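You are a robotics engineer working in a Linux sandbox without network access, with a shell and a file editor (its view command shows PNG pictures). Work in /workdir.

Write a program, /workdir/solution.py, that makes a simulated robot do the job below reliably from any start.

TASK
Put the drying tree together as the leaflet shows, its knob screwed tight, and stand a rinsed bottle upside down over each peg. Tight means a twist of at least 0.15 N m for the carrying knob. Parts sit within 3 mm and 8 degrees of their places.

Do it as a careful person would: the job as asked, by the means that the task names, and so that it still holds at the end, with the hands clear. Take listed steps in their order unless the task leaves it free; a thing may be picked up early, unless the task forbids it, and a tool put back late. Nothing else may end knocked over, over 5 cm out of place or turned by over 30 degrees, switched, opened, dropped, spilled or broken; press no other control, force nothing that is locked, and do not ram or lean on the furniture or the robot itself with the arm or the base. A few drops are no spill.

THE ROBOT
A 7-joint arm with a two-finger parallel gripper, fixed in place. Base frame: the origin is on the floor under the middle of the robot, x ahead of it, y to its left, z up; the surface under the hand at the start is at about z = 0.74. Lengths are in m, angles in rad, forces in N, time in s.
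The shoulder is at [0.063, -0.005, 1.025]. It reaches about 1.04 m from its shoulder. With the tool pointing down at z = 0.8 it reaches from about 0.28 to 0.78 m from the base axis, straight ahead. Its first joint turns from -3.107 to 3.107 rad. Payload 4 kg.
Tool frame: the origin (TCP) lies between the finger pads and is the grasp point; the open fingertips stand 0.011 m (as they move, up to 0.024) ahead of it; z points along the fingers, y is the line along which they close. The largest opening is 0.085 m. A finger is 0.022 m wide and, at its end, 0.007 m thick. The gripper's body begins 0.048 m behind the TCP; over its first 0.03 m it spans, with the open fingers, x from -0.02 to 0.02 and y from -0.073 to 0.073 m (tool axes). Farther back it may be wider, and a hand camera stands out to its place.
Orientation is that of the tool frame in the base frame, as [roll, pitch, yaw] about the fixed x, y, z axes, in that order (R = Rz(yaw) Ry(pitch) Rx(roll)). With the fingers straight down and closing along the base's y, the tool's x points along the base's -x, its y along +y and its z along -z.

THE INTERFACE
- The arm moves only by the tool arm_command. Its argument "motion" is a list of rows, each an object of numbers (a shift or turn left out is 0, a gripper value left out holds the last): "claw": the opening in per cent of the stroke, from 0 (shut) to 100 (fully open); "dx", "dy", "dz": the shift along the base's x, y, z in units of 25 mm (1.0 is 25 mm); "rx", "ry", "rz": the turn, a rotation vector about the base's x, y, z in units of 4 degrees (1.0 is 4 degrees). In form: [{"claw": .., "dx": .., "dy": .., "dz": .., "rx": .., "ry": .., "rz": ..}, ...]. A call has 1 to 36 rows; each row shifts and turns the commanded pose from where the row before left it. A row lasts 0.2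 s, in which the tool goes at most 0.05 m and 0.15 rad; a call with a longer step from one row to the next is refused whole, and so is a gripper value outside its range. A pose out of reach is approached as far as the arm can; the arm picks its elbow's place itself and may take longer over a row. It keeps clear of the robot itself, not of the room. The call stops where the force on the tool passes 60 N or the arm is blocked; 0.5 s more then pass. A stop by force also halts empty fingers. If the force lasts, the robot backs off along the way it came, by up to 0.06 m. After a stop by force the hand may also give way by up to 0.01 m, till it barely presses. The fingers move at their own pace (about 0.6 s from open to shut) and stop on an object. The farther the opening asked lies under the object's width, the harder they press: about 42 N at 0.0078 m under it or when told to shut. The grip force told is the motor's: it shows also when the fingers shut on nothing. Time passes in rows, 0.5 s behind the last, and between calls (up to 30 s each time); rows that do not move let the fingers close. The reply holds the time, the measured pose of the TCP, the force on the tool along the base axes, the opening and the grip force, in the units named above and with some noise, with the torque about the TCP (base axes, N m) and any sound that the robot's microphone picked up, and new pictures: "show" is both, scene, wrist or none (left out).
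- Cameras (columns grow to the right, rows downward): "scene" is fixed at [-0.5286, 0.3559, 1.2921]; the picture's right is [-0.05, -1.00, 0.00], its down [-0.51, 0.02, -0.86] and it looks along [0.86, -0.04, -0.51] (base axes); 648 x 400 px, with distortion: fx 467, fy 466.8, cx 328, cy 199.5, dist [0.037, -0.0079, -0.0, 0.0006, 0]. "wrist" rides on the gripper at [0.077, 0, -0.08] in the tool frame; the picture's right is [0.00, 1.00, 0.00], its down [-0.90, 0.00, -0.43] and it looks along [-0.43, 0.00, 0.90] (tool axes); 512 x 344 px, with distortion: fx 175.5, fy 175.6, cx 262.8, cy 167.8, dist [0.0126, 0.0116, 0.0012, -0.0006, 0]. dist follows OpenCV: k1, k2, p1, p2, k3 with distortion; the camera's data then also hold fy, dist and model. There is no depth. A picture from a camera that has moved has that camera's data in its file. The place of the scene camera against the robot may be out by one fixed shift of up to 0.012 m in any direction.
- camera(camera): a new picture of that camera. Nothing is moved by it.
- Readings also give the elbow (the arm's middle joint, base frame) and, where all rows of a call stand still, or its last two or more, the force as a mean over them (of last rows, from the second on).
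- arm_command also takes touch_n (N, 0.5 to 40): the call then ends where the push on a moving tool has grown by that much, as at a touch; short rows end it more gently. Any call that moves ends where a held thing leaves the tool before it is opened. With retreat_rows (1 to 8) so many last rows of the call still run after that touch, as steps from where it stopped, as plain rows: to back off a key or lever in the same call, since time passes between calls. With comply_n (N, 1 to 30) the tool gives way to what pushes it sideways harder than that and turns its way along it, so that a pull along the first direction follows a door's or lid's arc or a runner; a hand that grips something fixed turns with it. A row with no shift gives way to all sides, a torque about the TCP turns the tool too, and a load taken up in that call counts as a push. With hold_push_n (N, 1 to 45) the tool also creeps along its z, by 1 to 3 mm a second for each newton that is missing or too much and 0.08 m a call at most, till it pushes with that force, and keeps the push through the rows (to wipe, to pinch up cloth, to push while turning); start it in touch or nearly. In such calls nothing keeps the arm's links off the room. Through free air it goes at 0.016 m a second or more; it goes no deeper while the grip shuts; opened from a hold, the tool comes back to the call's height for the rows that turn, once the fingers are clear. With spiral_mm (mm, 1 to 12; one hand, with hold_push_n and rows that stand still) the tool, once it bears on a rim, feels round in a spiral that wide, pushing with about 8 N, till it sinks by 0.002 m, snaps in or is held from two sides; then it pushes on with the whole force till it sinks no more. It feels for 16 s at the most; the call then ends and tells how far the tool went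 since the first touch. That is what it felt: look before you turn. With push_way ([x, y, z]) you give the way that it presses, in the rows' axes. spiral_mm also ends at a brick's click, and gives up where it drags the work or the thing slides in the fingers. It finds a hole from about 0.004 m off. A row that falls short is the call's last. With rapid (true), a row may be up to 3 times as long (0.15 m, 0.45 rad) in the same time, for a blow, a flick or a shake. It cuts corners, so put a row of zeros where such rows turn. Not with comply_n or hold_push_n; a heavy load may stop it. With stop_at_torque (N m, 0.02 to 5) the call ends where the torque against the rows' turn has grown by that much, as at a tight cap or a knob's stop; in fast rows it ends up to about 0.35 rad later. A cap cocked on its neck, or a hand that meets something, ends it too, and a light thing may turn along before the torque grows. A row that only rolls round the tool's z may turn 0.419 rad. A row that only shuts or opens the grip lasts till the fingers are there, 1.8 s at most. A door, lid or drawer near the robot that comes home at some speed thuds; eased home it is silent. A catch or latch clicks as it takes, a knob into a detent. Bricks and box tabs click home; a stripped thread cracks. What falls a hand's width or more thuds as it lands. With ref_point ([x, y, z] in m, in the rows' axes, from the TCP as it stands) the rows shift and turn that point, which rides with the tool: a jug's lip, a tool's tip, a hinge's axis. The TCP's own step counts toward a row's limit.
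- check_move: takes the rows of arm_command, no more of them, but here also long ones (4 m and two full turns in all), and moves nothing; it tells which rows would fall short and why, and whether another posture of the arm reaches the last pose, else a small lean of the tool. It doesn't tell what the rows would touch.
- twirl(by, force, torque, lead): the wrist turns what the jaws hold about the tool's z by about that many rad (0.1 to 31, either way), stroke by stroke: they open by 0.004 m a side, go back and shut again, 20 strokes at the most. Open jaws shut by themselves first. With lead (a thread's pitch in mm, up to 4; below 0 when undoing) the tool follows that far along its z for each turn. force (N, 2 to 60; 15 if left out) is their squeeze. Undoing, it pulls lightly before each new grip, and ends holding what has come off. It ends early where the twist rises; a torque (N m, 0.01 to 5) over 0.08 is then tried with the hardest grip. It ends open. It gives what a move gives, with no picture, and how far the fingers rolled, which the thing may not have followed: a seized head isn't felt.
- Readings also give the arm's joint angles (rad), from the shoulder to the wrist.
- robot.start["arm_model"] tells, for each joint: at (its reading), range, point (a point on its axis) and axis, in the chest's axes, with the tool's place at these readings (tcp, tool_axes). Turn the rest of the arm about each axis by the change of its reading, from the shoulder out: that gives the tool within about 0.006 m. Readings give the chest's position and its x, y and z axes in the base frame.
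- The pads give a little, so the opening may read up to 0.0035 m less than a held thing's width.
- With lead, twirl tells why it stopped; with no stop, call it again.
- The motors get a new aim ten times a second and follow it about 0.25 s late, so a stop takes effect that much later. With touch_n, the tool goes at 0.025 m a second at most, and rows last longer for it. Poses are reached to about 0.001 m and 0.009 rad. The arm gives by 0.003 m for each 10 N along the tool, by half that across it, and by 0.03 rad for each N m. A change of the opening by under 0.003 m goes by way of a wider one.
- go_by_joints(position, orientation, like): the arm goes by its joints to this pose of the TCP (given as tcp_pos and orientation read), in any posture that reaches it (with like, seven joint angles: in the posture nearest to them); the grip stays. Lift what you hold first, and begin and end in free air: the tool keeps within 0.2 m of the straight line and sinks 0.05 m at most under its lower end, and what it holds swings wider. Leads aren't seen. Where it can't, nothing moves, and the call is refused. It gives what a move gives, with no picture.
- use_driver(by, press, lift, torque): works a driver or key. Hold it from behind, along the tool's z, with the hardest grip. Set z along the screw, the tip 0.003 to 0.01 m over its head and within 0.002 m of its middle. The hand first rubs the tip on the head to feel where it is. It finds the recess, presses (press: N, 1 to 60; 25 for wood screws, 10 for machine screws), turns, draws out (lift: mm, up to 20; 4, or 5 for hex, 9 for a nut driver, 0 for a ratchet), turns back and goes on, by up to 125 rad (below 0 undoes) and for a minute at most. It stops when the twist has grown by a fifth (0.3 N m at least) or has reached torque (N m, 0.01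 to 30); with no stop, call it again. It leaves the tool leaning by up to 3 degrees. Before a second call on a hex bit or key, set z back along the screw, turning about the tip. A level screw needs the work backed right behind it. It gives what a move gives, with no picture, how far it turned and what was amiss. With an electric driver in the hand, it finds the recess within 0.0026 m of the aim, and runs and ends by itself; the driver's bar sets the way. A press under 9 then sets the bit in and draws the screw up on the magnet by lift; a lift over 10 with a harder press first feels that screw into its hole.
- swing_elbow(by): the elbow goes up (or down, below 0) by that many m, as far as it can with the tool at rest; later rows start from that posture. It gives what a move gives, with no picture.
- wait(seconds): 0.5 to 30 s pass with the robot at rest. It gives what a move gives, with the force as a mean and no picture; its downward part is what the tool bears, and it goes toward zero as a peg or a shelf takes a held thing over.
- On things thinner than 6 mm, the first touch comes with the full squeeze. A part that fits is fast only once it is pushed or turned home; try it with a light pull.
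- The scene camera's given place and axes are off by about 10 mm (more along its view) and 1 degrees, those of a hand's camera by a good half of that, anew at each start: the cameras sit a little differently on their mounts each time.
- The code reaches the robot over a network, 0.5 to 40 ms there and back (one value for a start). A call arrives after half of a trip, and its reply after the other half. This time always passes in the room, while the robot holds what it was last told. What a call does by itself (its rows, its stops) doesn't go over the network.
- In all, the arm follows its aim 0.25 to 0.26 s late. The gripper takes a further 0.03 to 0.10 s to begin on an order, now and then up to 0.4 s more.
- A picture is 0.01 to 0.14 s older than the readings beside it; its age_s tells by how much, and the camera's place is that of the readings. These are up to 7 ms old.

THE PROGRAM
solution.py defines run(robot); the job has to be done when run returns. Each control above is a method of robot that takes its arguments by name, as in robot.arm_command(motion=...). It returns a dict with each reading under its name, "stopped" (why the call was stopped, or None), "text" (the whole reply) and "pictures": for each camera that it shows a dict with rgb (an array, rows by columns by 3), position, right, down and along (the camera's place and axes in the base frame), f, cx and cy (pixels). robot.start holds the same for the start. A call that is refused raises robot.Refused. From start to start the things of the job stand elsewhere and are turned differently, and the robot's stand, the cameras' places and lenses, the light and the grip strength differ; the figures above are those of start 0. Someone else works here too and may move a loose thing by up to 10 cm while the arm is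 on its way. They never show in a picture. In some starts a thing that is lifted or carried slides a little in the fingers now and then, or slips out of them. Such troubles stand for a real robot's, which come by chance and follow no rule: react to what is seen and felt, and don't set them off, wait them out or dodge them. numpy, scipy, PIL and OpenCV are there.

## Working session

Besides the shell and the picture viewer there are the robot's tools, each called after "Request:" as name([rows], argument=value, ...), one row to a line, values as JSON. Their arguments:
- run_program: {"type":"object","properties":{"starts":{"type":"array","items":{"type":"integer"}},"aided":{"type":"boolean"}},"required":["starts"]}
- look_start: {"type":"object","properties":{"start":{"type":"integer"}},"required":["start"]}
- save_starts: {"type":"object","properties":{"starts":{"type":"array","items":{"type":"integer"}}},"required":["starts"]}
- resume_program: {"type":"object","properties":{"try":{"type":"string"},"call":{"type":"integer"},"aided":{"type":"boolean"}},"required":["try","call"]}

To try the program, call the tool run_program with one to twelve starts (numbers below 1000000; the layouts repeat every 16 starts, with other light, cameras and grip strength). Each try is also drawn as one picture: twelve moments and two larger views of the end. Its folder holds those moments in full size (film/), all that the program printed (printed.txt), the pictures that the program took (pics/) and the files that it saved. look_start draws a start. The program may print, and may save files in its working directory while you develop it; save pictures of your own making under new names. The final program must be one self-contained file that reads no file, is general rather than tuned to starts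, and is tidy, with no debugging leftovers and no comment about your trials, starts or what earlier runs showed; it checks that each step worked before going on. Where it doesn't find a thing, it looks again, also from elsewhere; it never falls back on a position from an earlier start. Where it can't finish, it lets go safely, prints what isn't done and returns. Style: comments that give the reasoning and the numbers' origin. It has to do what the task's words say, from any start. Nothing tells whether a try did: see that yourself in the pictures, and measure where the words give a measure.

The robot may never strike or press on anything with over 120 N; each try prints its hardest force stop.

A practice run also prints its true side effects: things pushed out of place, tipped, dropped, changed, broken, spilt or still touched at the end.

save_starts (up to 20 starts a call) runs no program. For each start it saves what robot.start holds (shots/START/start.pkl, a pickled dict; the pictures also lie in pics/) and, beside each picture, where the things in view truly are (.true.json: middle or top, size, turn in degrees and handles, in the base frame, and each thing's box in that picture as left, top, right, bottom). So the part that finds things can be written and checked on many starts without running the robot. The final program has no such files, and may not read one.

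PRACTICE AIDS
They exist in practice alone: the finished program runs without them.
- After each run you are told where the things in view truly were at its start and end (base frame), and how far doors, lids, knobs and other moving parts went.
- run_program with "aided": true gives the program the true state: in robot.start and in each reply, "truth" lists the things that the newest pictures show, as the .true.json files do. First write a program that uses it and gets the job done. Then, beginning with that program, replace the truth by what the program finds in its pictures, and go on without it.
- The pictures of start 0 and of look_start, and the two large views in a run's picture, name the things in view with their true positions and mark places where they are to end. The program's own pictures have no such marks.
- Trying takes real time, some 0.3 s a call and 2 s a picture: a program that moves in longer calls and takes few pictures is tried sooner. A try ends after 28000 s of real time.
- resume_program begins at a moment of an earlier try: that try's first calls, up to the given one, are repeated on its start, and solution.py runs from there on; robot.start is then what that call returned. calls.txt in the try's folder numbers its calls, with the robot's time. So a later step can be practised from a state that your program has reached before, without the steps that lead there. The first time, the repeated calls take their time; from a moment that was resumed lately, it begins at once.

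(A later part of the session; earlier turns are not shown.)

Request:
run_program(starts=[1008,2017,3026,4035,5044,6053,7062,8071,9080,10089,11098,12107])

```text
start 1008: the program ran to its end; ended at 907 s after 372 calls; force stops 0; side effects: none; picture: runs/019_start1008/film.png
truly, at the start (base frame, m): drip dish middle [0.311, 0.361, 0.821], turned -45.0 degrees; large peg star middle [0.203, 0.646, 0.771], turned -65.0 degrees; spacer sleeve middle [0.593, 0.169, 0.775], turned 123.0 degrees; small peg star middle [0.437, 0.526, 0.771], turned -61.0 degrees; rinsed bottle middle [-0.031, 0.601, 0.764], turned -46.0 degrees; rinsed bottle middle [0.011, 0.558, 0.764], turned -46.0 degrees; rinsed bottle middle [0.052, 0.515, 0.764], turned -46.0 degrees; rinsed bottle middle [0.094, 0.472, 0.764], turned -46.0 degrees; rinsed bottle middle [0.408, 0.157, 0.764], turned -36.0 degrees; rinsed bottle middle [0.457, 0.122, 0.764], turned -36.0 degrees; rinsed bottle middle [0.505, 0.086, 0.764], turned -36.0 degrees; rinsed bottle middle [0.553, 0.05, 0.764], turned -36.0 degrees; carrying knob middle [0.527, 0.267, 0.774], turned -148.0 degrees; bottle tray middle [0.031, 0.537, 0.747], turned -46.0 degrees
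truly, at the end (base frame, m): drip dish middle [0.311, 0.361, 0.821], turned -45.0 degrees; large peg star middle [0.311, 0.361, 0.793], turned -47.0 degrees; spacer sleeve middle [0.311, 0.361, 0.827], turned 134.0 degrees; small peg star middle [0.311, 0.361, 0.893], turned -47.0 degrees; rinsed bottle middle [0.314, 0.447, 0.825], turned -122.0 degrees; rinsed bottle middle [0.308, 0.277, 0.825], turned 47.0 degrees; rinsed bottle middle [0.397, 0.36, 0.825], turned 31.0 degrees; rinsed bottle middle [0.342, 0.39, 0.925], turned 63.0 degrees; rinsed bottle middle [0.34, 0.33, 0.925], turned 3.0 degrees; rinsed bottle middle [0.28, 0.394, 0.925], turned -140.0 degrees; rinsed bottle middle [0.278, 0.331, 0.925], turned 20.0 degrees; rinsed bottle middle [0.226, 0.363, 0.825], turned -134.0 degrees; carrying knob middle [0.311, 0.361, 0.921], turned 178.0 degrees; bottle tray middle [0.031, 0.537, 0.747], turned -46.0 degrees
The tree and its bottles are up.

start 2017: the program ran to its end; ended at 885 s after 363 calls; force stops 0; side effects: none; picture: runs/019_start2017/film.png
truly, at the start (base frame, m): drip dish middle [0.443, 0.279, 0.821], turned -51.0 degrees; large peg star middle [0.283, 0.683, 0.771], turned -132.0 degrees; spacer sleeve middle [0.67, 0.18, 0.775], turned 142.0 degrees; small peg star middle [0.429, 0.576, 0.771], turned -131.0 degrees; rinsed bottle middle [0.128, 0.565, 0.764], turned -44.0 degrees; rinsed bottle middle [0.171, 0.524, 0.764], turned -44.0 degrees; rinsed bottle middle [0.215, 0.483, 0.764], turned -44.0 degrees; rinsed bottle middle [0.258, 0.441, 0.764], turned -44.0 degrees; rinsed bottle middle [0.55, 0.101, 0.764], turned -44.0 degrees; rinsed bottle middle [0.593, 0.059, 0.764], turned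 -44.0 degrees; rinsed bottle middle [0.636, 0.017, 0.764], turned -44.0 degrees; rinsed bottle middle [0.679, -0.025, 0.764], turned -44.0 degrees; carrying knob middle [0.756, 0.052, 0.774], turned 53.0 degrees; bottle tray middle [0.193, 0.503, 0.747], turned -44.0 degrees
truly, at the end (base frame, m): drip dish middle [0.443, 0.279, 0.821], turned -51.0 degrees; large peg star middle [0.443, 0.278, 0.793], turned -141.0 degrees; spacer sleeve middle [0.443, 0.279, 0.827], turned 130.0 degrees; small peg star middle [0.443, 0.279, 0.893], turned -141.0 degrees; rinsed bottle middle [0.358, 0.287, 0.825], turned -128.0 degrees; rinsed bottle middle [0.433, 0.193, 0.825], turned 0.0 degrees; rinsed bottle middle [0.408, 0.25, 0.925], turned -94.0 degrees; rinsed bottle middle [0.414, 0.314, 0.925], turned -127.0 degrees; rinsed bottle middle [0.471, 0.245, 0.925], turned 18.0 degrees; rinsed bottle middle [0.477, 0.306, 0.925], turned -29.0 degrees; rinsed bottle middle [0.453, 0.363, 0.825], turned -142.0 degrees; rinsed bottle middle [0.529, 0.27, 0.825], turned 22.0 degrees; carrying knob middle [0.443, 0.279, 0.921], turned 20.0 degrees; bottle tray middle [0.193, 0.503, 0.747], turned -44.0 degrees
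The tree and its bottles are up.

start 3026: the program ran to its end; ended at 879 s after 369 calls; force stops 0; side effects: none; picture: runs/019_start3026/film.png
truly, at the start (base frame, m): drip dish middle [0.402, 0.081, 0.821], turned 174.0 degrees; large peg star middle [0.577, 0.461, 0.771], turned 156.0 degrees; spacer sleeve middle [0.581, 0.059, 0.775], turned -7.0 degrees; small peg star middle [0.619, 0.241, 0.771], turned 162.0 degrees; rinsed bottle middle [0.371, 0.469, 0.764], turned -87.0 degrees; rinsed bottle middle [0.375, 0.409, 0.764], turned -87.0 degrees; rinsed bottle middle [0.377, 0.349, 0.764], turned -87.0 degrees; rinsed bottle middle [0.38, 0.289, 0.764], turned -87.0 degrees; rinsed bottle middle [0.376, -0.157, 0.764], turned -72.0 degrees; rinsed bottle middle [0.394, -0.214, 0.764], turned -72.0 degrees; rinsed bottle middle [0.413, -0.271, 0.764], turned -72.0 degrees; rinsed bottle middle [0.431, -0.328, 0.764], turned -72.0 degrees; carrying knob middle [0.678, 0.12, 0.774], turned 165.0 degrees; bottle tray middle [0.376, 0.379, 0.747], turned -87.0 degrees
truly, at the end (base frame, m): drip dish middle [0.402, 0.081, 0.821], turned 174.0 degrees; large peg star middle [0.402, 0.081, 0.793], turned 174.0 degrees; spacer sleeve middle [0.401, 0.081, 0.827], turned -7.0 degrees; small peg star middle [0.402, 0.081, 0.893], turned 174.0 degrees; rinsed bottle middle [0.468, 0.136, 0.825], turned -171.0 degrees; rinsed bottle middle [0.336, 0.027, 0.825], turned 4.0 degrees; rinsed bottle middle [0.349, 0.148, 0.825], turned -148.0 degrees; rinsed bottle middle [0.357, 0.085, 0.925], turned -154.0 degrees; rinsed bottle middle [0.396, 0.038, 0.925], turned -16.0 degrees; rinsed bottle middle [0.405, 0.125, 0.925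], turned -159.0 degrees; rinsed bottle middle [0.446, 0.077, 0.925], turned 30.0 degrees; rinsed bottle middle [0.458, 0.015, 0.825], turned 4.0 degrees; carrying knob middle [0.402, 0.081, 0.921], turned 56.0 degrees; bottle tray middle [0.376, 0.38, 0.747], turned -87.0 degrees
The tree and its bottles are up.

start 4035: the program ran to its end; ended at 1006 s after 119 calls; force stops 10, the hardest at 71 N; side effects: none; picture: runs/019_start4035/film.png
truly, at the start (base frame, m): drip dish middle [0.302, 0.338, 0.821], turned -44.0 degrees; large peg star middle [0.225, 0.753, 0.771], turned 129.0 degrees; spacer sleeve middle [0.475, 0.295, 0.775], turned -66.0 degrees; small peg star middle [0.377, 0.608, 0.771], turned -82.0 degrees; rinsed bottle middle [0.042, 0.59, 0.764], turned -46.0 degrees; rinsed bottle middle [0.084, 0.547, 0.764], turned -46.0 degrees; rinsed bottle middle [0.125, 0.503, 0.764], turned -46.0 degrees; rinsed bottle middle [0.167, 0.46, 0.764], turned -46.0 degrees; rinsed bottle middle [0.434, 0.193, 0.764], turned -47.0 degrees; rinsed bottle middle [0.474, 0.149, 0.764], turned -47.0 degrees; rinsed bottle middle [0.515, 0.105, 0.764], turned -47.0 degrees; rinsed bottle middle [0.556, 0.061, 0.764], turned -47.0 degrees; carrying knob middle [0.425, 0.48, 0.774], turned -155.0 degrees; bottle tray middle [0.495, 0.127, 0.747], turned -47.0 degrees; drying tree leaflet middle [0.659, 0.308, 0.873], turned -45.0 degrees
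truly, at the end (base frame, m): drip dish middle [0.302, 0.338, 0.821], turned -44.0 degrees; large peg star middle [0.302, 0.338, 0.793], turned 46.0 degrees; spacer sleeve middle [0.475, 0.295, 0.775], turned -66.0 degrees; small peg star middle [0.377, 0.608, 0.771], turned -82.0 degrees; rinsed bottle middle [0.042, 0.59, 0.764], turned -46.0 degrees; rinsed bottle middle [0.084, 0.547, 0.764], turned -46.0 degrees; rinsed bottle middle [0.125, 0.503, 0.764], turned -46.0 degrees; rinsed bottle middle [0.167, 0.46, 0.764], turned -46.0 degrees; rinsed bottle middle [0.434, 0.193, 0.764], turned -47.0 degrees; rinsed bottle middle [0.474, 0.149, 0.764], turned -47.0 degrees; rinsed bottle middle [0.515, 0.105, 0.764], turned -47.0 degrees; rinsed bottle middle [0.556, 0.061, 0.764], turned -47.0 degrees; carrying knob middle [0.425, 0.48, 0.774], turned -155.0 degrees; bottle tray middle [0.495, 0.127, 0.747], turned -47.0 degrees; drying tree leaflet middle [0.659, 0.308, 0.873], turned -45.0 degrees
Trouble: stopped on the way: the force on the tool passed its limit at 71 N (the readings are from after the stop); the commanded pose is now the measured one
Trouble: stopped on the way: the arm was blocked (hand on something outside); the commanded pose is now the measured one
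Trouble: stopped on the way: the force on the tool passed its limit at 60 N (the readings are from after the stop); the commanded pose is now the measured one
Trouble: stopped on the way: the arm was blocked (hand on something outside); the commanded pose is now the measured one
Trouble: stopped on the way: the force on the tool passed its limit at 60 N (the readings are from after the stop); the commanded pose is now the measured one
Trouble: stopped on the way: the force on the tool passed its limit at 60 N (the readings are from after the stop); the commanded pose is now the measured one
Trouble: stopped on the way: the force on the tool passed its limit at 66 N (the readings are from after the stop); the commanded pose is now the measured one
Trouble: stopped on the way: the arm was blocked (hand on something outside); the commanded pose is now the measured one
Trouble: stopped on the way: the force on the tool passed its limit at 60 N (the readings are from after the stop); the commanded pose is now the measured one
Trouble: stopped on the way: the arm was blocked (hand on something outside); the commanded pose is now the measured one
Trouble: stopped on the way: the force on the tool passed its limit at 60 N (the readings are from after the stop); the commanded pose is now the measured one
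Trouble: stopped on the way: the force on the tool passed its limit at 60 N (the readings are from after the stop); the commanded pose is now the measured one
Trouble: stopped on the way: the arm was blocked (hand on something outside); the commanded pose is now the measured one
Trouble: stopped on the way: the arm was blocked (hand on something outside); the commanded pose is now the measured one
Trouble: stopped on the way: the force on the tool passed its limit at 60 N (the readings are from after the stop); the commanded pose is now the measured one
Trouble: stopped on the way: the force on the tool passed its limit at 60 N (the readings are from after the stop); the commanded pose is now the measured one
Not done: 1 x small peg star not in place; 8 x bottle not in place; 1 x carrying knob not in place; 1 x spacer sleeve not in place; knob not tight

start 5044: the program ran to its end; ended at 897 s after 367 calls; force stops 0; side effects: none; picture: runs/019_start5044/film.png
truly, at the start (base frame, m): drip dish middle [0.4, 0.373, 0.821], turned -45.0 degrees; large peg star middle [0.289, 0.784, 0.771], turned -26.0 degrees; spacer sleeve middle [0.54, 0.507, 0.775], turned 125.0 degrees; small peg star middle [0.485, 0.629, 0.771], turned -2.0 degrees; rinsed bottle middle [0.114, 0.638, 0.764], turned -55.0 degrees; rinsed bottle middle [0.148, 0.589, 0.764], turned -55.0 degrees; rinsed bottle middle [0.183, 0.539, 0.764], turned -55.0 degrees; rinsed bottle middle [0.217, 0.49, 0.764], turned -55.0 degrees; rinsed bottle middle [0.528, 0.254, 0.764], turned -49.0 degrees; rinsed bottle middle [0.567, 0.208, 0.764], turned -49.0 degrees; rinsed bottle middle [0.607, 0.163, 0.764], turned -49.0 degrees; rinsed bottle middle [0.646, 0.117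, 0.764], turned -49.0 degrees; carrying knob middle [0.744, 0.1, 0.774], turned -139.0 degrees; bottle tray middle [0.587, 0.186, 0.747], turned -49.0 degrees; drying tree leaflet middle [0.761, 0.349, 0.873], turned -43.0 degrees
truly, at the end (base frame, m): drip dish middle [0.4, 0.373, 0.821], turned -45.0 degrees; large peg star middle [0.4, 0.374, 0.793], turned -134.0 degrees; spacer sleeve middle [0.4, 0.374, 0.827], turned 137.0 degrees; small peg star middle [0.401, 0.373, 0.893], turned -44.0 degrees; rinsed bottle middle [0.398, 0.46, 0.825], turned -126.0 degrees; rinsed bottle middle [0.487, 0.376, 0.825], turned 30.0 degrees; rinsed bottle middle [0.43, 0.405, 0.925], turned -75.0 degrees; rinsed bottle middle [0.432, 0.344, 0.925], turned 8.0 degrees; rinsed bottle middle [0.371, 0.405, 0.925], turned -115.0 degrees; rinsed bottle middle [0.37, 0.341, 0.925], turned -11.0 degrees; rinsed bottle middle [0.315, 0.371, 0.825], turned -123.0 degrees; rinsed bottle middle [0.402, 0.288, 0.825], turned 22.0 degrees; carrying knob middle [0.4, 0.373, 0.921], turned -134.0 degrees; bottle tray middle [0.59, 0.182, 0.747], turned -50.0 degrees
The tree and its bottles are up.

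start 6053: the program ran to its end; ended at 855 s after 364 calls; force stops 0; side effects: none; picture: runs/019_start6053/film.png
truly, at the start (base frame, m): drip dish middle [0.416, -0.015, 0.821], turned -92.0 degrees; large peg star middle [0.586, 0.367, 0.771], turned -93.0 degrees; spacer sleeve middle [0.605, -0.012, 0.775], turned -25.0 degrees; small peg star middle [0.652, 0.191, 0.771], turned 86.0 degrees; rinsed bottle middle [0.385, 0.401, 0.764], turned -100.0 degrees; rinsed bottle middle [0.375, 0.342, 0.764], turned -100.0 degrees; rinsed bottle middle [0.365, 0.282, 0.764], turned -100.0 degrees; rinsed bottle middle [0.355, 0.223, 0.764], turned -100.0 degrees; rinsed bottle middle [0.387, -0.19, 0.764], turned -88.0 degrees; rinsed bottle middle [0.389, -0.25, 0.764], turned -88.0 degrees; rinsed bottle middle [0.391, -0.31, 0.764], turned -88.0 degrees; rinsed bottle middle [0.393, -0.37, 0.764], turned -88.0 degrees; carrying knob middle [0.505, -0.25, 0.774], turned -80.0 degrees; drying tree leaflet middle [0.646, -0.304, 0.873], turned -90.0 degrees; bottle tray middle [0.39, -0.28, 0.747], turned -88.0 degrees
truly, at the end (base frame, m): drip dish middle [0.416, -0.015, 0.821], turned -92.0 degrees; large peg star middle [0.416, -0.015, 0.793], turned -90.0 degrees; spacer sleeve middle [0.416, -0.015, 0.827], turned 1.0 degrees; small peg star middle [0.416, -0.015, 0.893], turned 90.0 degrees; rinsed bottle middle [0.478, -0.075, 0.825], turned -8.0 degrees; rinsed bottle middle [0.356, 0.044, 0.825], turned -163.0 degrees; rinsed bottle middle [0.46, -0.016, 0.925], turned 175.0 degrees; rinsed bottle middle [0.417, 0.03, 0.925], turned -160.0 degrees; rinsed bottle middle [0.416, -0.059, 0.925], turned -32.0 degrees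; rinsed bottle middle [0.372, -0.015, 0.925], turned -46.0 degrees; rinsed bottle middle [0.355, -0.076, 0.825], turned -24.0 degrees; rinsed bottle middle [0.476, 0.045, 0.825], turned -166.0 degrees; carrying knob middle [0.416, -0.015, 0.921], turned -110.0 degrees; drying tree leaflet middle [0.646, -0.304, 0.873], turned -90.0 degrees; bottle tray middle [0.39, -0.281, 0.747], turned -88.0 degrees
The tree and its bottles are up.

start 7062: the program ran to its end; ended at 962 s after 400 calls; force stops 0; side effects: none; picture: runs/019_start7062/film.png
truly, at the start (base frame, m): drip dish middle [0.346, 0.467, 0.821], turned -45.0 degrees; large peg star middle [0.294, 0.777, 0.771], turned -96.0 degrees; spacer sleeve middle [0.504, 0.39, 0.775], turned 72.0 degrees; small peg star middle [0.468, 0.651, 0.771], turned -64.0 degrees; rinsed bottle middle [0.064, 0.708, 0.764], turned -58.0 degrees; rinsed bottle middle [0.095, 0.657, 0.764], turned -58.0 degrees; rinsed bottle middle [0.127, 0.606, 0.764], turned -58.0 degrees; rinsed bottle middle [0.158, 0.555, 0.764], turned -58.0 degrees; rinsed bottle middle [0.431, 0.29, 0.764], turned -44.0 degrees; rinsed bottle middle [0.474, 0.248, 0.764], turned -44.0 degrees; rinsed bottle middle [0.517, 0.207, 0.764], turned -44.0 degrees; rinsed bottle middle [0.56, 0.165, 0.764], turned -44.0 degrees; carrying knob middle [0.656, 0.088, 0.774], turned -161.0 degrees; bottle tray middle [0.495, 0.228, 0.747], turned -44.0 degrees; drying tree leaflet middle [0.704, 0.414, 0.873], turned -45.0 degrees
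truly, at the end (base frame, m): drip dish middle [0.346, 0.467, 0.821], turned -45.0 degrees; large peg star middle [0.346, 0.466, 0.793], turned -46.0 degrees; spacer sleeve middle [0.346, 0.467, 0.827], turned 135.0 degrees; small peg star middle [0.346, 0.467, 0.893], turned -45.0 degrees; rinsed bottle middle [0.344, 0.38, 0.825], turned -12.0 degrees; rinsed bottle middle [0.347, 0.551, 0.825], turned -110.0 degrees; rinsed bottle middle [0.431, 0.467, 0.825], turned 23.0 degrees; rinsed bottle middle [0.26, 0.466, 0.825], turned -112.0 degrees; rinsed bottle middle [0.375, 0.437, 0.925], turned 19.0 degrees; rinsed bottle middle [0.316, 0.498, 0.925], turned -115.0 degrees; rinsed bottle middle [0.314, 0.436, 0.925], turned -2.0 degrees; rinsed bottle middle [0.377, 0.498, 0.925], turned -51.0 degrees; carrying knob middle [0.346, 0.467, 0.921], turned -114.0 degrees; bottle tray middle [0.496, 0.227, 0.747], turned -44.0 degrees; drying tree leaflet middle [0.704, 0.414, 0.873], turned -45.0 degrees
The tree and its bottles are up.

start 8071: the program ran to its end; ended at 1112 s after 529 calls; force stops 0; side effects: none; picture: runs/019_start8071/film.png
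truly, at the start (base frame, m): drip dish middle [0.453, 0.361, 0.821], turned -45.0 degrees; large peg star middle [0.283, 0.715, 0.771], turned -144.0 degrees; spacer sleeve middle [0.726, -0.032, 0.775], turned -101.0 degrees; small peg star middle [0.477, 0.59, 0.771], turned 22.0 degrees; rinsed bottle middle [0.109, 0.611, 0.764], turned -46.0 degrees; rinsed bottle middle [0.151, 0.568, 0.764], turned -46.0 degrees; rinsed bottle middle [0.192, 0.524, 0.764], turned -46.0 degrees; rinsed bottle middle [0.234, 0.481, 0.764], turned -46.0 degrees; rinsed bottle middle [0.522, 0.187, 0.764], turned -47.0 degrees; rinsed bottle middle [0.563, 0.143, 0.764], turned -47.0 degrees; rinsed bottle middle [0.603, 0.099, 0.764], turned -47.0 degrees; rinsed bottle middle [0.644, 0.055, 0.764], turned -47.0 degrees; carrying knob middle [0.7, 0.189, 0.774], turned -1.0 degrees; bottle tray middle [0.172, 0.546, 0.747], turned -46.0 degrees
truly, at the end (base frame, m): drip dish middle [0.452, 0.36, 0.821], turned -45.0 degrees; large peg star middle [0.452, 0.36, 0.793], turned -137.0 degrees; spacer sleeve middle [0.452, 0.36, 0.827], turned -136.0 degrees; small peg star middle [0.452, 0.36, 0.893], turned 44.0 degrees; rinsed bottle middle [0.365, 0.363, 0.825], turned -113.0 degrees; rinsed bottle middle [0.484, 0.391, 0.925], turned -65.0 degrees; rinsed bottle middle [0.483, 0.33, 0.925], turned 2.0 degrees; rinsed bottle middle [0.42, 0.391, 0.925], turned -107.0 degrees; rinsed bottle middle [0.421, 0.33, 0.925], turned 4.0 degrees; rinsed bottle middle [0.45, 0.274, 0.825], turned -10.0 degrees; rinsed bottle middle [0.455, 0.446, 0.825], turned -119.0 degrees; carrying knob middle [0.452, 0.36, 0.921], turned 15.0 degrees; bottle tray middle [0.173, 0.545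, 0.747], turned -47.0 degrees
Trouble: the spacer sleeve caught 89 mm over its seat
Trouble: the spacer sleeve caught 94 mm over its seat
Trouble: the spacer sleeve caught 94 mm over its seat
The tree and its bottles are up.

start 9080: the program ran to its end; ended at 914 s after 374 calls; force stops 0; side effects: none; picture: runs/019_start9080/film.png
truly, at the start (base frame, m): drip dish middle [0.317, 0.395, 0.821], turned -44.0 degrees; large peg star middle [0.189, 0.76, 0.771], turned -44.0 degrees; spacer sleeve middle [0.489, 0.332, 0.775], turned 81.0 degrees; small peg star middle [0.335, 0.661, 0.771], turned -19.0 degrees; rinsed bottle middle [0.041, 0.633, 0.764], turned -49.0 degrees; rinsed bottle middle [0.08, 0.587, 0.764], turned -49.0 degrees; rinsed bottle middle [0.119, 0.542, 0.764], turned -49.0 degrees; rinsed bottle middle [0.158, 0.496, 0.764], turned -49.0 degrees; rinsed bottle middle [0.408, 0.235, 0.764], turned -45.0 degrees; rinsed bottle middle [0.451, 0.192, 0.764], turned -45.0 degrees; rinsed bottle middle [0.493, 0.15, 0.764], turned -45.0 degrees; rinsed bottle middle [0.536, 0.108, 0.764], turned -45.0 degrees; carrying knob middle [0.4, 0.526, 0.774], turned 133.0 degrees; bottle tray middle [0.099, 0.565, 0.747], turned -49.0 degrees
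truly, at the end (base frame, m): drip dish middle [0.317, 0.395, 0.821], turned -44.0 degrees; large peg star middle [0.317, 0.396, 0.793], turned -134.0 degrees; spacer sleeve middle [0.317, 0.395, 0.827], turned 132.0 degrees; small peg star middle [0.317, 0.396, 0.893], turned -44.0 degrees; rinsed bottle middle [0.316, 0.482, 0.825], turned -113.0 degrees; rinsed bottle middle [0.318, 0.31, 0.825], turned 12.0 degrees; rinsed bottle middle [0.232, 0.394, 0.825], turned -128.0 degrees; rinsed bottle middle [0.348, 0.365, 0.925], turned 21.0 degrees; rinsed bottle middle [0.286, 0.427, 0.925], turned -128.0 degrees; rinsed bottle middle [0.286, 0.363, 0.925], turned 0.0 degrees; rinsed bottle middle [0.348, 0.428, 0.925], turned -15.0 degrees; carrying knob middle [0.317, 0.395, 0.921], turned 79.0 degrees; bottle tray middle [0.099, 0.565, 0.747], turned -49.0 degrees
Trouble: the large peg star is no longer where it was
The tree and its bottles are up.

start 10089: the program ran to its end; ended at 938 s after 370 calls; force stops 0; side effects: none; picture: runs/019_start10089/film.png
truly, at the start (base frame, m): drip dish middle [0.372, 0.28, 0.821], turned -44.0 degrees; large peg star middle [0.274, 0.641, 0.771], turned -147.0 degrees; spacer sleeve middle [0.53, 0.438, 0.775], turned -129.0 degrees; small peg star middle [0.447, 0.516, 0.771], turned -122.0 degrees; rinsed bottle middle [0.074, 0.543, 0.764], turned -44.0 degrees; rinsed bottle middle [0.117, 0.501, 0.764], turned -44.0 degrees; rinsed bottle middle [0.16, 0.46, 0.764], turned -44.0 degrees; rinsed bottle middle [0.203, 0.418, 0.764], turned -44.0 degrees; rinsed bottle middle [0.486, 0.092, 0.764], turned -38.0 degrees; rinsed bottle middle [0.533, 0.054, 0.764], turned -38.0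 degrees; rinsed bottle middle [0.58, 0.017, 0.764], turned -38.0 degrees; rinsed bottle middle [0.627, -0.02, 0.764], turned -38.0 degrees; carrying knob middle [0.541, 0.217, 0.774], turned -52.0 degrees; bottle tray middle [0.557, 0.036, 0.747], turned -38.0 degrees; drying tree leaflet middle [0.739, 0.237, 0.873], turned -45.0 degrees
truly, at the end (base frame, m): drip dish middle [0.372, 0.279, 0.821], turned -45.0 degrees; large peg star middle [0.372, 0.279, 0.793], turned 137.0 degrees; spacer sleeve middle [0.372, 0.279, 0.827], turned -133.0 degrees; small peg star middle [0.372, 0.278, 0.893], turned -133.0 degrees; rinsed bottle middle [0.286, 0.274, 0.825], turned -119.0 degrees; rinsed bottle middle [0.376, 0.192, 0.825], turned 10.0 degrees; rinsed bottle middle [0.341, 0.246, 0.925], turned 31.0 degrees; rinsed bottle middle [0.405, 0.248, 0.925], turned 23.0 degrees; rinsed bottle middle [0.341, 0.31, 0.925], turned -119.0 degrees; rinsed bottle middle [0.402, 0.31, 0.925], turned -13.0 degrees; rinsed bottle middle [0.367, 0.365, 0.825], turned -116.0 degrees; rinsed bottle middle [0.458, 0.282, 0.825], turned 33.0 degrees; carrying knob middle [0.372, 0.279, 0.921], turned -81.0 degrees; bottle tray middle [0.557, 0.036, 0.747], turned -38.0 degrees; drying tree leaflet middle [0.739, 0.237, 0.873], turned -45.0 degrees
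The tree and its bottles are up.

start 11098: the program ran to its end; ended at 863 s after 370 calls; force stops 0; side effects: none; picture: runs/019_start11098/film.png
truly, at the start (base frame, m): drip dish middle [0.315, 0.343, 0.821], turned -44.0 degrees; large peg star middle [0.172, 0.751, 0.771], turned 124.0 degrees; spacer sleeve middle [0.59, -0.035, 0.775], turned -145.0 degrees; small peg star middle [0.309, 0.628, 0.771], turned -53.0 degrees; rinsed bottle middle [-0.01, 0.641, 0.764], turned -56.0 degrees; rinsed bottle middle [0.024, 0.591, 0.764], turned -56.0 degrees; rinsed bottle middle [0.057, 0.542, 0.764], turned -56.0 degrees; rinsed bottle middle [0.091, 0.492, 0.764], turned -56.0 degrees; rinsed bottle middle [0.409, 0.182, 0.764], turned -45.0 degrees; rinsed bottle middle [0.451, 0.14, 0.764], turned -45.0 degrees; rinsed bottle middle [0.493, 0.098, 0.764], turned -45.0 degrees; rinsed bottle middle [0.536, 0.055, 0.764], turned -45.0 degrees; carrying knob middle [0.443, 0.484, 0.774], turned -91.0 degrees; bottle tray middle [0.472, 0.119, 0.747], turned -45.0 degrees; drying tree leaflet middle [0.669, 0.308, 0.873], turned -45.0 degrees; bottle tray middle [0.041, 0.567, 0.747], turned -56.0 degrees
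truly, at the end (base frame, m): drip dish middle [0.314, 0.344, 0.821], turned -44.0 degrees; large peg star middle [0.314, 0.343, 0.793], turned 135.0 degrees; spacer sleeve middle [0.314, 0.344, 0.827], turned -138.0 degrees; small peg star middle [0.314, 0.343, 0.893], turned -44.0 degrees; rinsed bottle middle [0.313, 0.429, 0.825], turned -121.0 degrees; rinsed bottle middle [0.315, 0.256, 0.825], turned 3.0 degrees; rinsed bottle middle [0.399, 0.345, 0.825], turned 33.0 degrees; rinsed bottle middle [0.227, 0.344, 0.825], turned -126.0 degrees; rinsed bottle middle [0.345, 0.313, 0.925], turned 8.0 degrees; rinsed bottle middle [0.282, 0.374, 0.925], turned -135.0 degrees; rinsed bottle middle [0.283, 0.312, 0.925], turned -1.0 degrees; rinsed bottle middle [0.344, 0.375, 0.925], turned 62.0 degrees; carrying knob middle [0.314, 0.344, 0.921], turned -113.0 degrees
The tree and its bottles are up.

start 12107: the program ran to its end; ended at 961 s after 369 calls; force stops 0; side effects: none; picture: runs/019_start12107/film.png
truly, at the start (base frame, m): drip dish middle [0.431, 0.361, 0.821], turned -44.0 degrees; large peg star middle [0.326, 0.759, 0.771], turned 163.0 degrees; spacer sleeve middle [0.584, 0.443, 0.775], turned 26.0 degrees; small peg star middle [0.502, 0.604, 0.771], turned -127.0 degrees; rinsed bottle middle [0.124, 0.631, 0.764], turned -36.0 degrees; rinsed bottle middle [0.173, 0.596, 0.764], turned -36.0 degrees; rinsed bottle middle [0.222, 0.561, 0.764], turned -36.0 degrees; rinsed bottle middle [0.27, 0.526, 0.764], turned -36.0 degrees; rinsed bottle middle [0.545, 0.155, 0.764], turned -44.0 degrees; rinsed bottle middle [0.588, 0.114, 0.764], turned -44.0 degrees; rinsed bottle middle [0.631, 0.072, 0.764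], turned -44.0 degrees; rinsed bottle middle [0.674, 0.03, 0.764], turned -44.0 degrees; carrying knob middle [0.708, 0.162, 0.774], turned 43.0 degrees; bottle tray middle [0.609, 0.093, 0.747], turned -44.0 degrees; drying tree leaflet middle [0.81, 0.308, 0.873], turned -45.0 degrees
truly, at the end (base frame, m): drip dish middle [0.431, 0.361, 0.821], turned -44.0 degrees; large peg star middle [0.431, 0.361, 0.793], turned 45.0 degrees; spacer sleeve middle [0.431, 0.361, 0.827], turned 45.0 degrees; small peg star middle [0.431, 0.361, 0.893], turned -134.0 degrees; rinsed bottle middle [0.517, 0.362, 0.825], turned 24.0 degrees; rinsed bottle middle [0.346, 0.359, 0.825], turned -111.0 degrees; rinsed bottle middle [0.431, 0.276, 0.825], turned 18.0 degrees; rinsed bottle middle [0.463, 0.331, 0.925], turned 23.0 degrees; rinsed bottle middle [0.401, 0.39, 0.925], turned -88.0 degrees; rinsed bottle middle [0.463, 0.393, 0.925], turned -22.0 degrees; rinsed bottle middle [0.4, 0.33, 0.925], turned 14.0 degrees; rinsed bottle middle [0.429, 0.447, 0.825], turned -118.0 degrees; carrying knob middle [0.431, 0.361, 0.921], turned 25.0 degrees; bottle tray middle [0.609, 0.093, 0.747], turned -44.0 degrees; drying tree leaflet middle [0.81, 0.308, 0.873], turned -45.0 degrees
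The tree and its bottles are up.
```

```bash
cd /workdir; ls; ls runs/019_start4035 runs/019_start4035/pics | head -100; cat runs/019_start4035/printed.txt; cut -c1-260 runs/019_start4035/calls.txt | sed -n 1,130p
```

```text
P.pkl
bf.py
br.py
build.py
core.py
core_mc.py
dv.py
e1.py
e2.py
ed.py
g.py
h1.py
h10.py
h11.py
h12.py
h13.py
h14.py
h2.py
h3.py
h4.py
h5.py
h6.py
h7.py
h8.py
h9.py
ident.py
iktest.py
lg.py
lint.py
log.txt
m.py
mc
mont.py
o0.txt
o1.txt
pics
runs
shots
sl.py
solution.py
src
src_v1
src_v2
src_v3
src_v4
src_v5
src_v6
start0
t1.py
t10.py
t11.py
t12.py
t13.py
t14.py
t15.py
t16.py
t17.py
t18.py
t19.py
t2.py
t20.py
t21.py
t22.py
t23.py
t24.py
t25.py
t3.py
t4.py
t5.py
t6.py
t7.py
t8.py
t9.py
v
xlib.py
runs/019_start4035:
calls.txt
film
film.png
pics
printed.txt
solution.py

runs/019_start4035/pics:
000_scene.json
000_scene.png
000_wrist.json
000_wrist.png
002_wrist.json
002_wrist.png
006_wrist.json
006_wrist.png
009_wrist.json
009_wrist.png
012_wrist.json
012_wrist.png
014_wrist.json
014_wrist.png
017_wrist.json
017_wrist.png
020_wrist.json
020_wrist.png
022_wrist.json
022_wrist.png
026_wrist.json
026_wrist.png
030_wrist.json
030_wrist.png
036_wrist.json
036_wrist.png
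041_wrist.json
041_wrist.png
044_wrist.json
044_wrist.png
051_wrist.json
051_wrist.png
055_wrist.json
055_wrist.png
061_wrist.json
061_wrist.png
064_wrist.json
064_wrist.png
069_wrist.json
069_wrist.png
071_wrist.json
071_wrist.png
076_wrist.json
076_wrist.png
079_wrist.json
079_wrist.png
084_wrist.json
084_wrist.png
086_wrist.json
086_wrist.png
090_wrist.json
090_wrist.png
093_wrist.json
093_wrist.png
097_wrist.json
097_wrist.png
099_wrist.json
099_wrist.png
104_wrist.json
104_wrist.png
106_wrist.json
106_wrist.png
110_wrist.json
110_wrist.png
113_wrist.json
113_wrist.png
117_wrist.json
117_wrist.png
119_wrist.json
119_wrist.png
124_wrist.json
124_wrist.png
126_wrist.json
126_wrist.png
130_wrist.json
130_wrist.png
132_wrist.json
132_wrist.png
136_wrist.json
136_wrist.png
139_wrist.json
139_wrist.png
143_wrist.json
143_wrist.png
145_wrist.json
145_wrist.png
149_wrist.json
149_wrist.png
151_wrist.json
151_wrist.png
156_wrist.json
Trouble: stopped on the way: the force on the tool passed its limit at 71 N (the readings are from after the stop); the commanded pose is now the measured one
Trouble: stopped on the way: the arm was blocked (hand on something outside); the commanded pose is now the measured one
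Trouble: stopped on the way: the force on the tool passed its limit at 60 N (the readings are from after the stop); the commanded pose is now the measured one
Trouble: stopped on the way: the arm was blocked (hand on something outside); the commanded pose is now the measured one
Trouble: stopped on the way: the force on the tool passed its limit at 60 N (the readings are from after the stop); the commanded pose is now the measured one
Trouble: stopped on the way: the force on the tool passed its limit at 60 N (the readings are from after the stop); the commanded pose is now the measured one
Trouble: stopped on the way: the force on the tool passed its limit at 66 N (the readings are from after the stop); the commanded pose is now the measured one
Trouble: stopped on the way: the arm was blocked (hand on something outside); the commanded pose is now the measured one
Trouble: stopped on the way: the force on the tool passed its limit at 60 N (the readings are from after the stop); the commanded pose is now the measured one
Trouble: stopped on the way: the arm was blocked (hand on something outside); the commanded pose is now the measured one
Trouble: stopped on the way: the force on the tool passed its limit at 60 N (the readings are from after the stop); the commanded pose is now the measured one
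Trouble: stopped on the way: the force on the tool passed its limit at 60 N (the readings are from after the stop); the commanded pose is now the measured one
Trouble: stopped on the way: the arm was blocked (hand on something outside); the commanded pose is now the measured one
Trouble: stopped on the way: the arm was blocked (hand on something outside); the commanded pose is now the measured one
Trouble: stopped on the way: the force on the tool passed its limit at 60 N (the readings are from after the stop); the commanded pose is now the measured one
Trouble: stopped on the way: the force on the tool passed its limit at 60 N (the readings are from after the stop); the commanded pose is now the measured one
Not done: 1 x small peg star not in place; 8 x bottle not in place; 1 x carrying knob not in place; 1 x spacer sleeve not in place; knob not tight
1 0.8 s arm_command
2 1.5 s arm_command
3 3.7 s arm_command
4 7.6 s go_by_joints
5 8.3 s arm_command
6 13.6 s go_by_joints
7 14.3 s arm_command
8 19.6 s go_by_joints
9 20.3 s arm_command
10 24.6 s go_by_joints
11 25.3 s arm_command
12 29.5 s go_by_joints
13 30.2 s arm_command
14 34.5 s go_by_joints
15 35.2 s arm_command
16 39.3 s go_by_joints
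17 40.0 s arm_command
18 60.3 s go_by_joints
19 61.0 s arm_command
20 92.2 s arm_command
21 94.1 s go_by_joints
22 94.8 s arm_command
23 95.3 s check_move
24 96.0 s arm_command
25 99.8 s arm_command
26 100.7 s arm_command
27 101.4 s arm_command
28 103.3 s arm_command
29 105.6 s go_by_joints
30 110.1 s go_by_joints
31 110.8 s arm_command
32 112.7 s arm_command
33 113.4 s arm_command
34 114.9 s arm_command
35 115.8 s arm_command
36 116.9 s arm_command
37 122.0 s arm_command
38 123.5 s arm_command
39 124.3 s arm_command
40 125.5 s arm_command
41 128.7 s arm_command
42 129.4 s arm_command
43 164.5 s go_by_joints
44 169.7 s go_by_joints
45 174.8 s go_by_joints
46 175.6 s arm_command
47 190.5 s go_by_joints
48 191.2 s arm_command
49 207.9 s go_by_joints
50 237.4 s go_by_joints
51 238.1 s arm_command
52 240.7 s go_by_joints
53 241.4 s arm_command
54 266.0 s go_by_joints
55 296.4 s go_by_joints
56 297.1 s arm_command
57 312.0 s go_by_joints
58 312.7 s arm_command
59 333.3 s go_by_joints
60 363.1 s go_by_joints
61 363.8 s arm_command
62 366.5 s go_by_joints
63 367.2 s arm_command
64 385.5 s go_by_joints
65 401.7 s go_by_joints
66 402.4 s arm_command
67 416.8 s go_by_joints
68 417.5 s arm_command
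69 434.7 s go_by_joints
70 467.2 s go_by_joints
71 468.0 s arm_command
72 483.0 s go_by_joints
73 483.7 s arm_command
74 505.9 s go_by_joints
75 539.9 s go_by_joints
76 540.6 s arm_command
77 554.9 s go_by_joints
78 555.6 s arm_command
79 570.9 s go_by_joints
80 599.5 s go_by_joints
81 600.2 s arm_command
82 602.8 s go_by_joints
83 603.5 s arm_command
84 618.0 s go_by_joints
85 643.8 s go_by_joints
86 644.5 s arm_command
87 659.0 s go_by_joints
88 659.7 s arm_command
89 677.0 s go_by_joints
90 707.5 s go_by_joints
91 718.6 s go_by_joints
92 719.4 s arm_command
93 721.6 s go_by_joints
94 722.3 s arm_command
95 744.9 s go_by_joints
96 764.9 s go_by_joints
97 765.6 s arm_command
98 780.7 s go_by_joints
99 781.4 s arm_command
100 798.5 s go_by_joints
101 836.5 s go_by_joints
102 837.2 s arm_command
103 852.2 s go_by_joints
104 852.9 s arm_command
105 875.6 s go_by_joints
106 914.4 s go_by_joints
107 915.1 s arm_command
108 917.4 s go_by_joints
109 918.1 s arm_command
110 940.7 s go_by_joints
111 972.6 s go_by_joints
112 973.3 s arm_command
113 976.4 s go_by_joints
114 977.1 s arm_command
115 997.9 s go_by_joints
116 999.4 s go_by_joints
117 1001.2 s go_by_joints
118 1004.9 s go_by_joints
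119 1005.6 s arm_command
```

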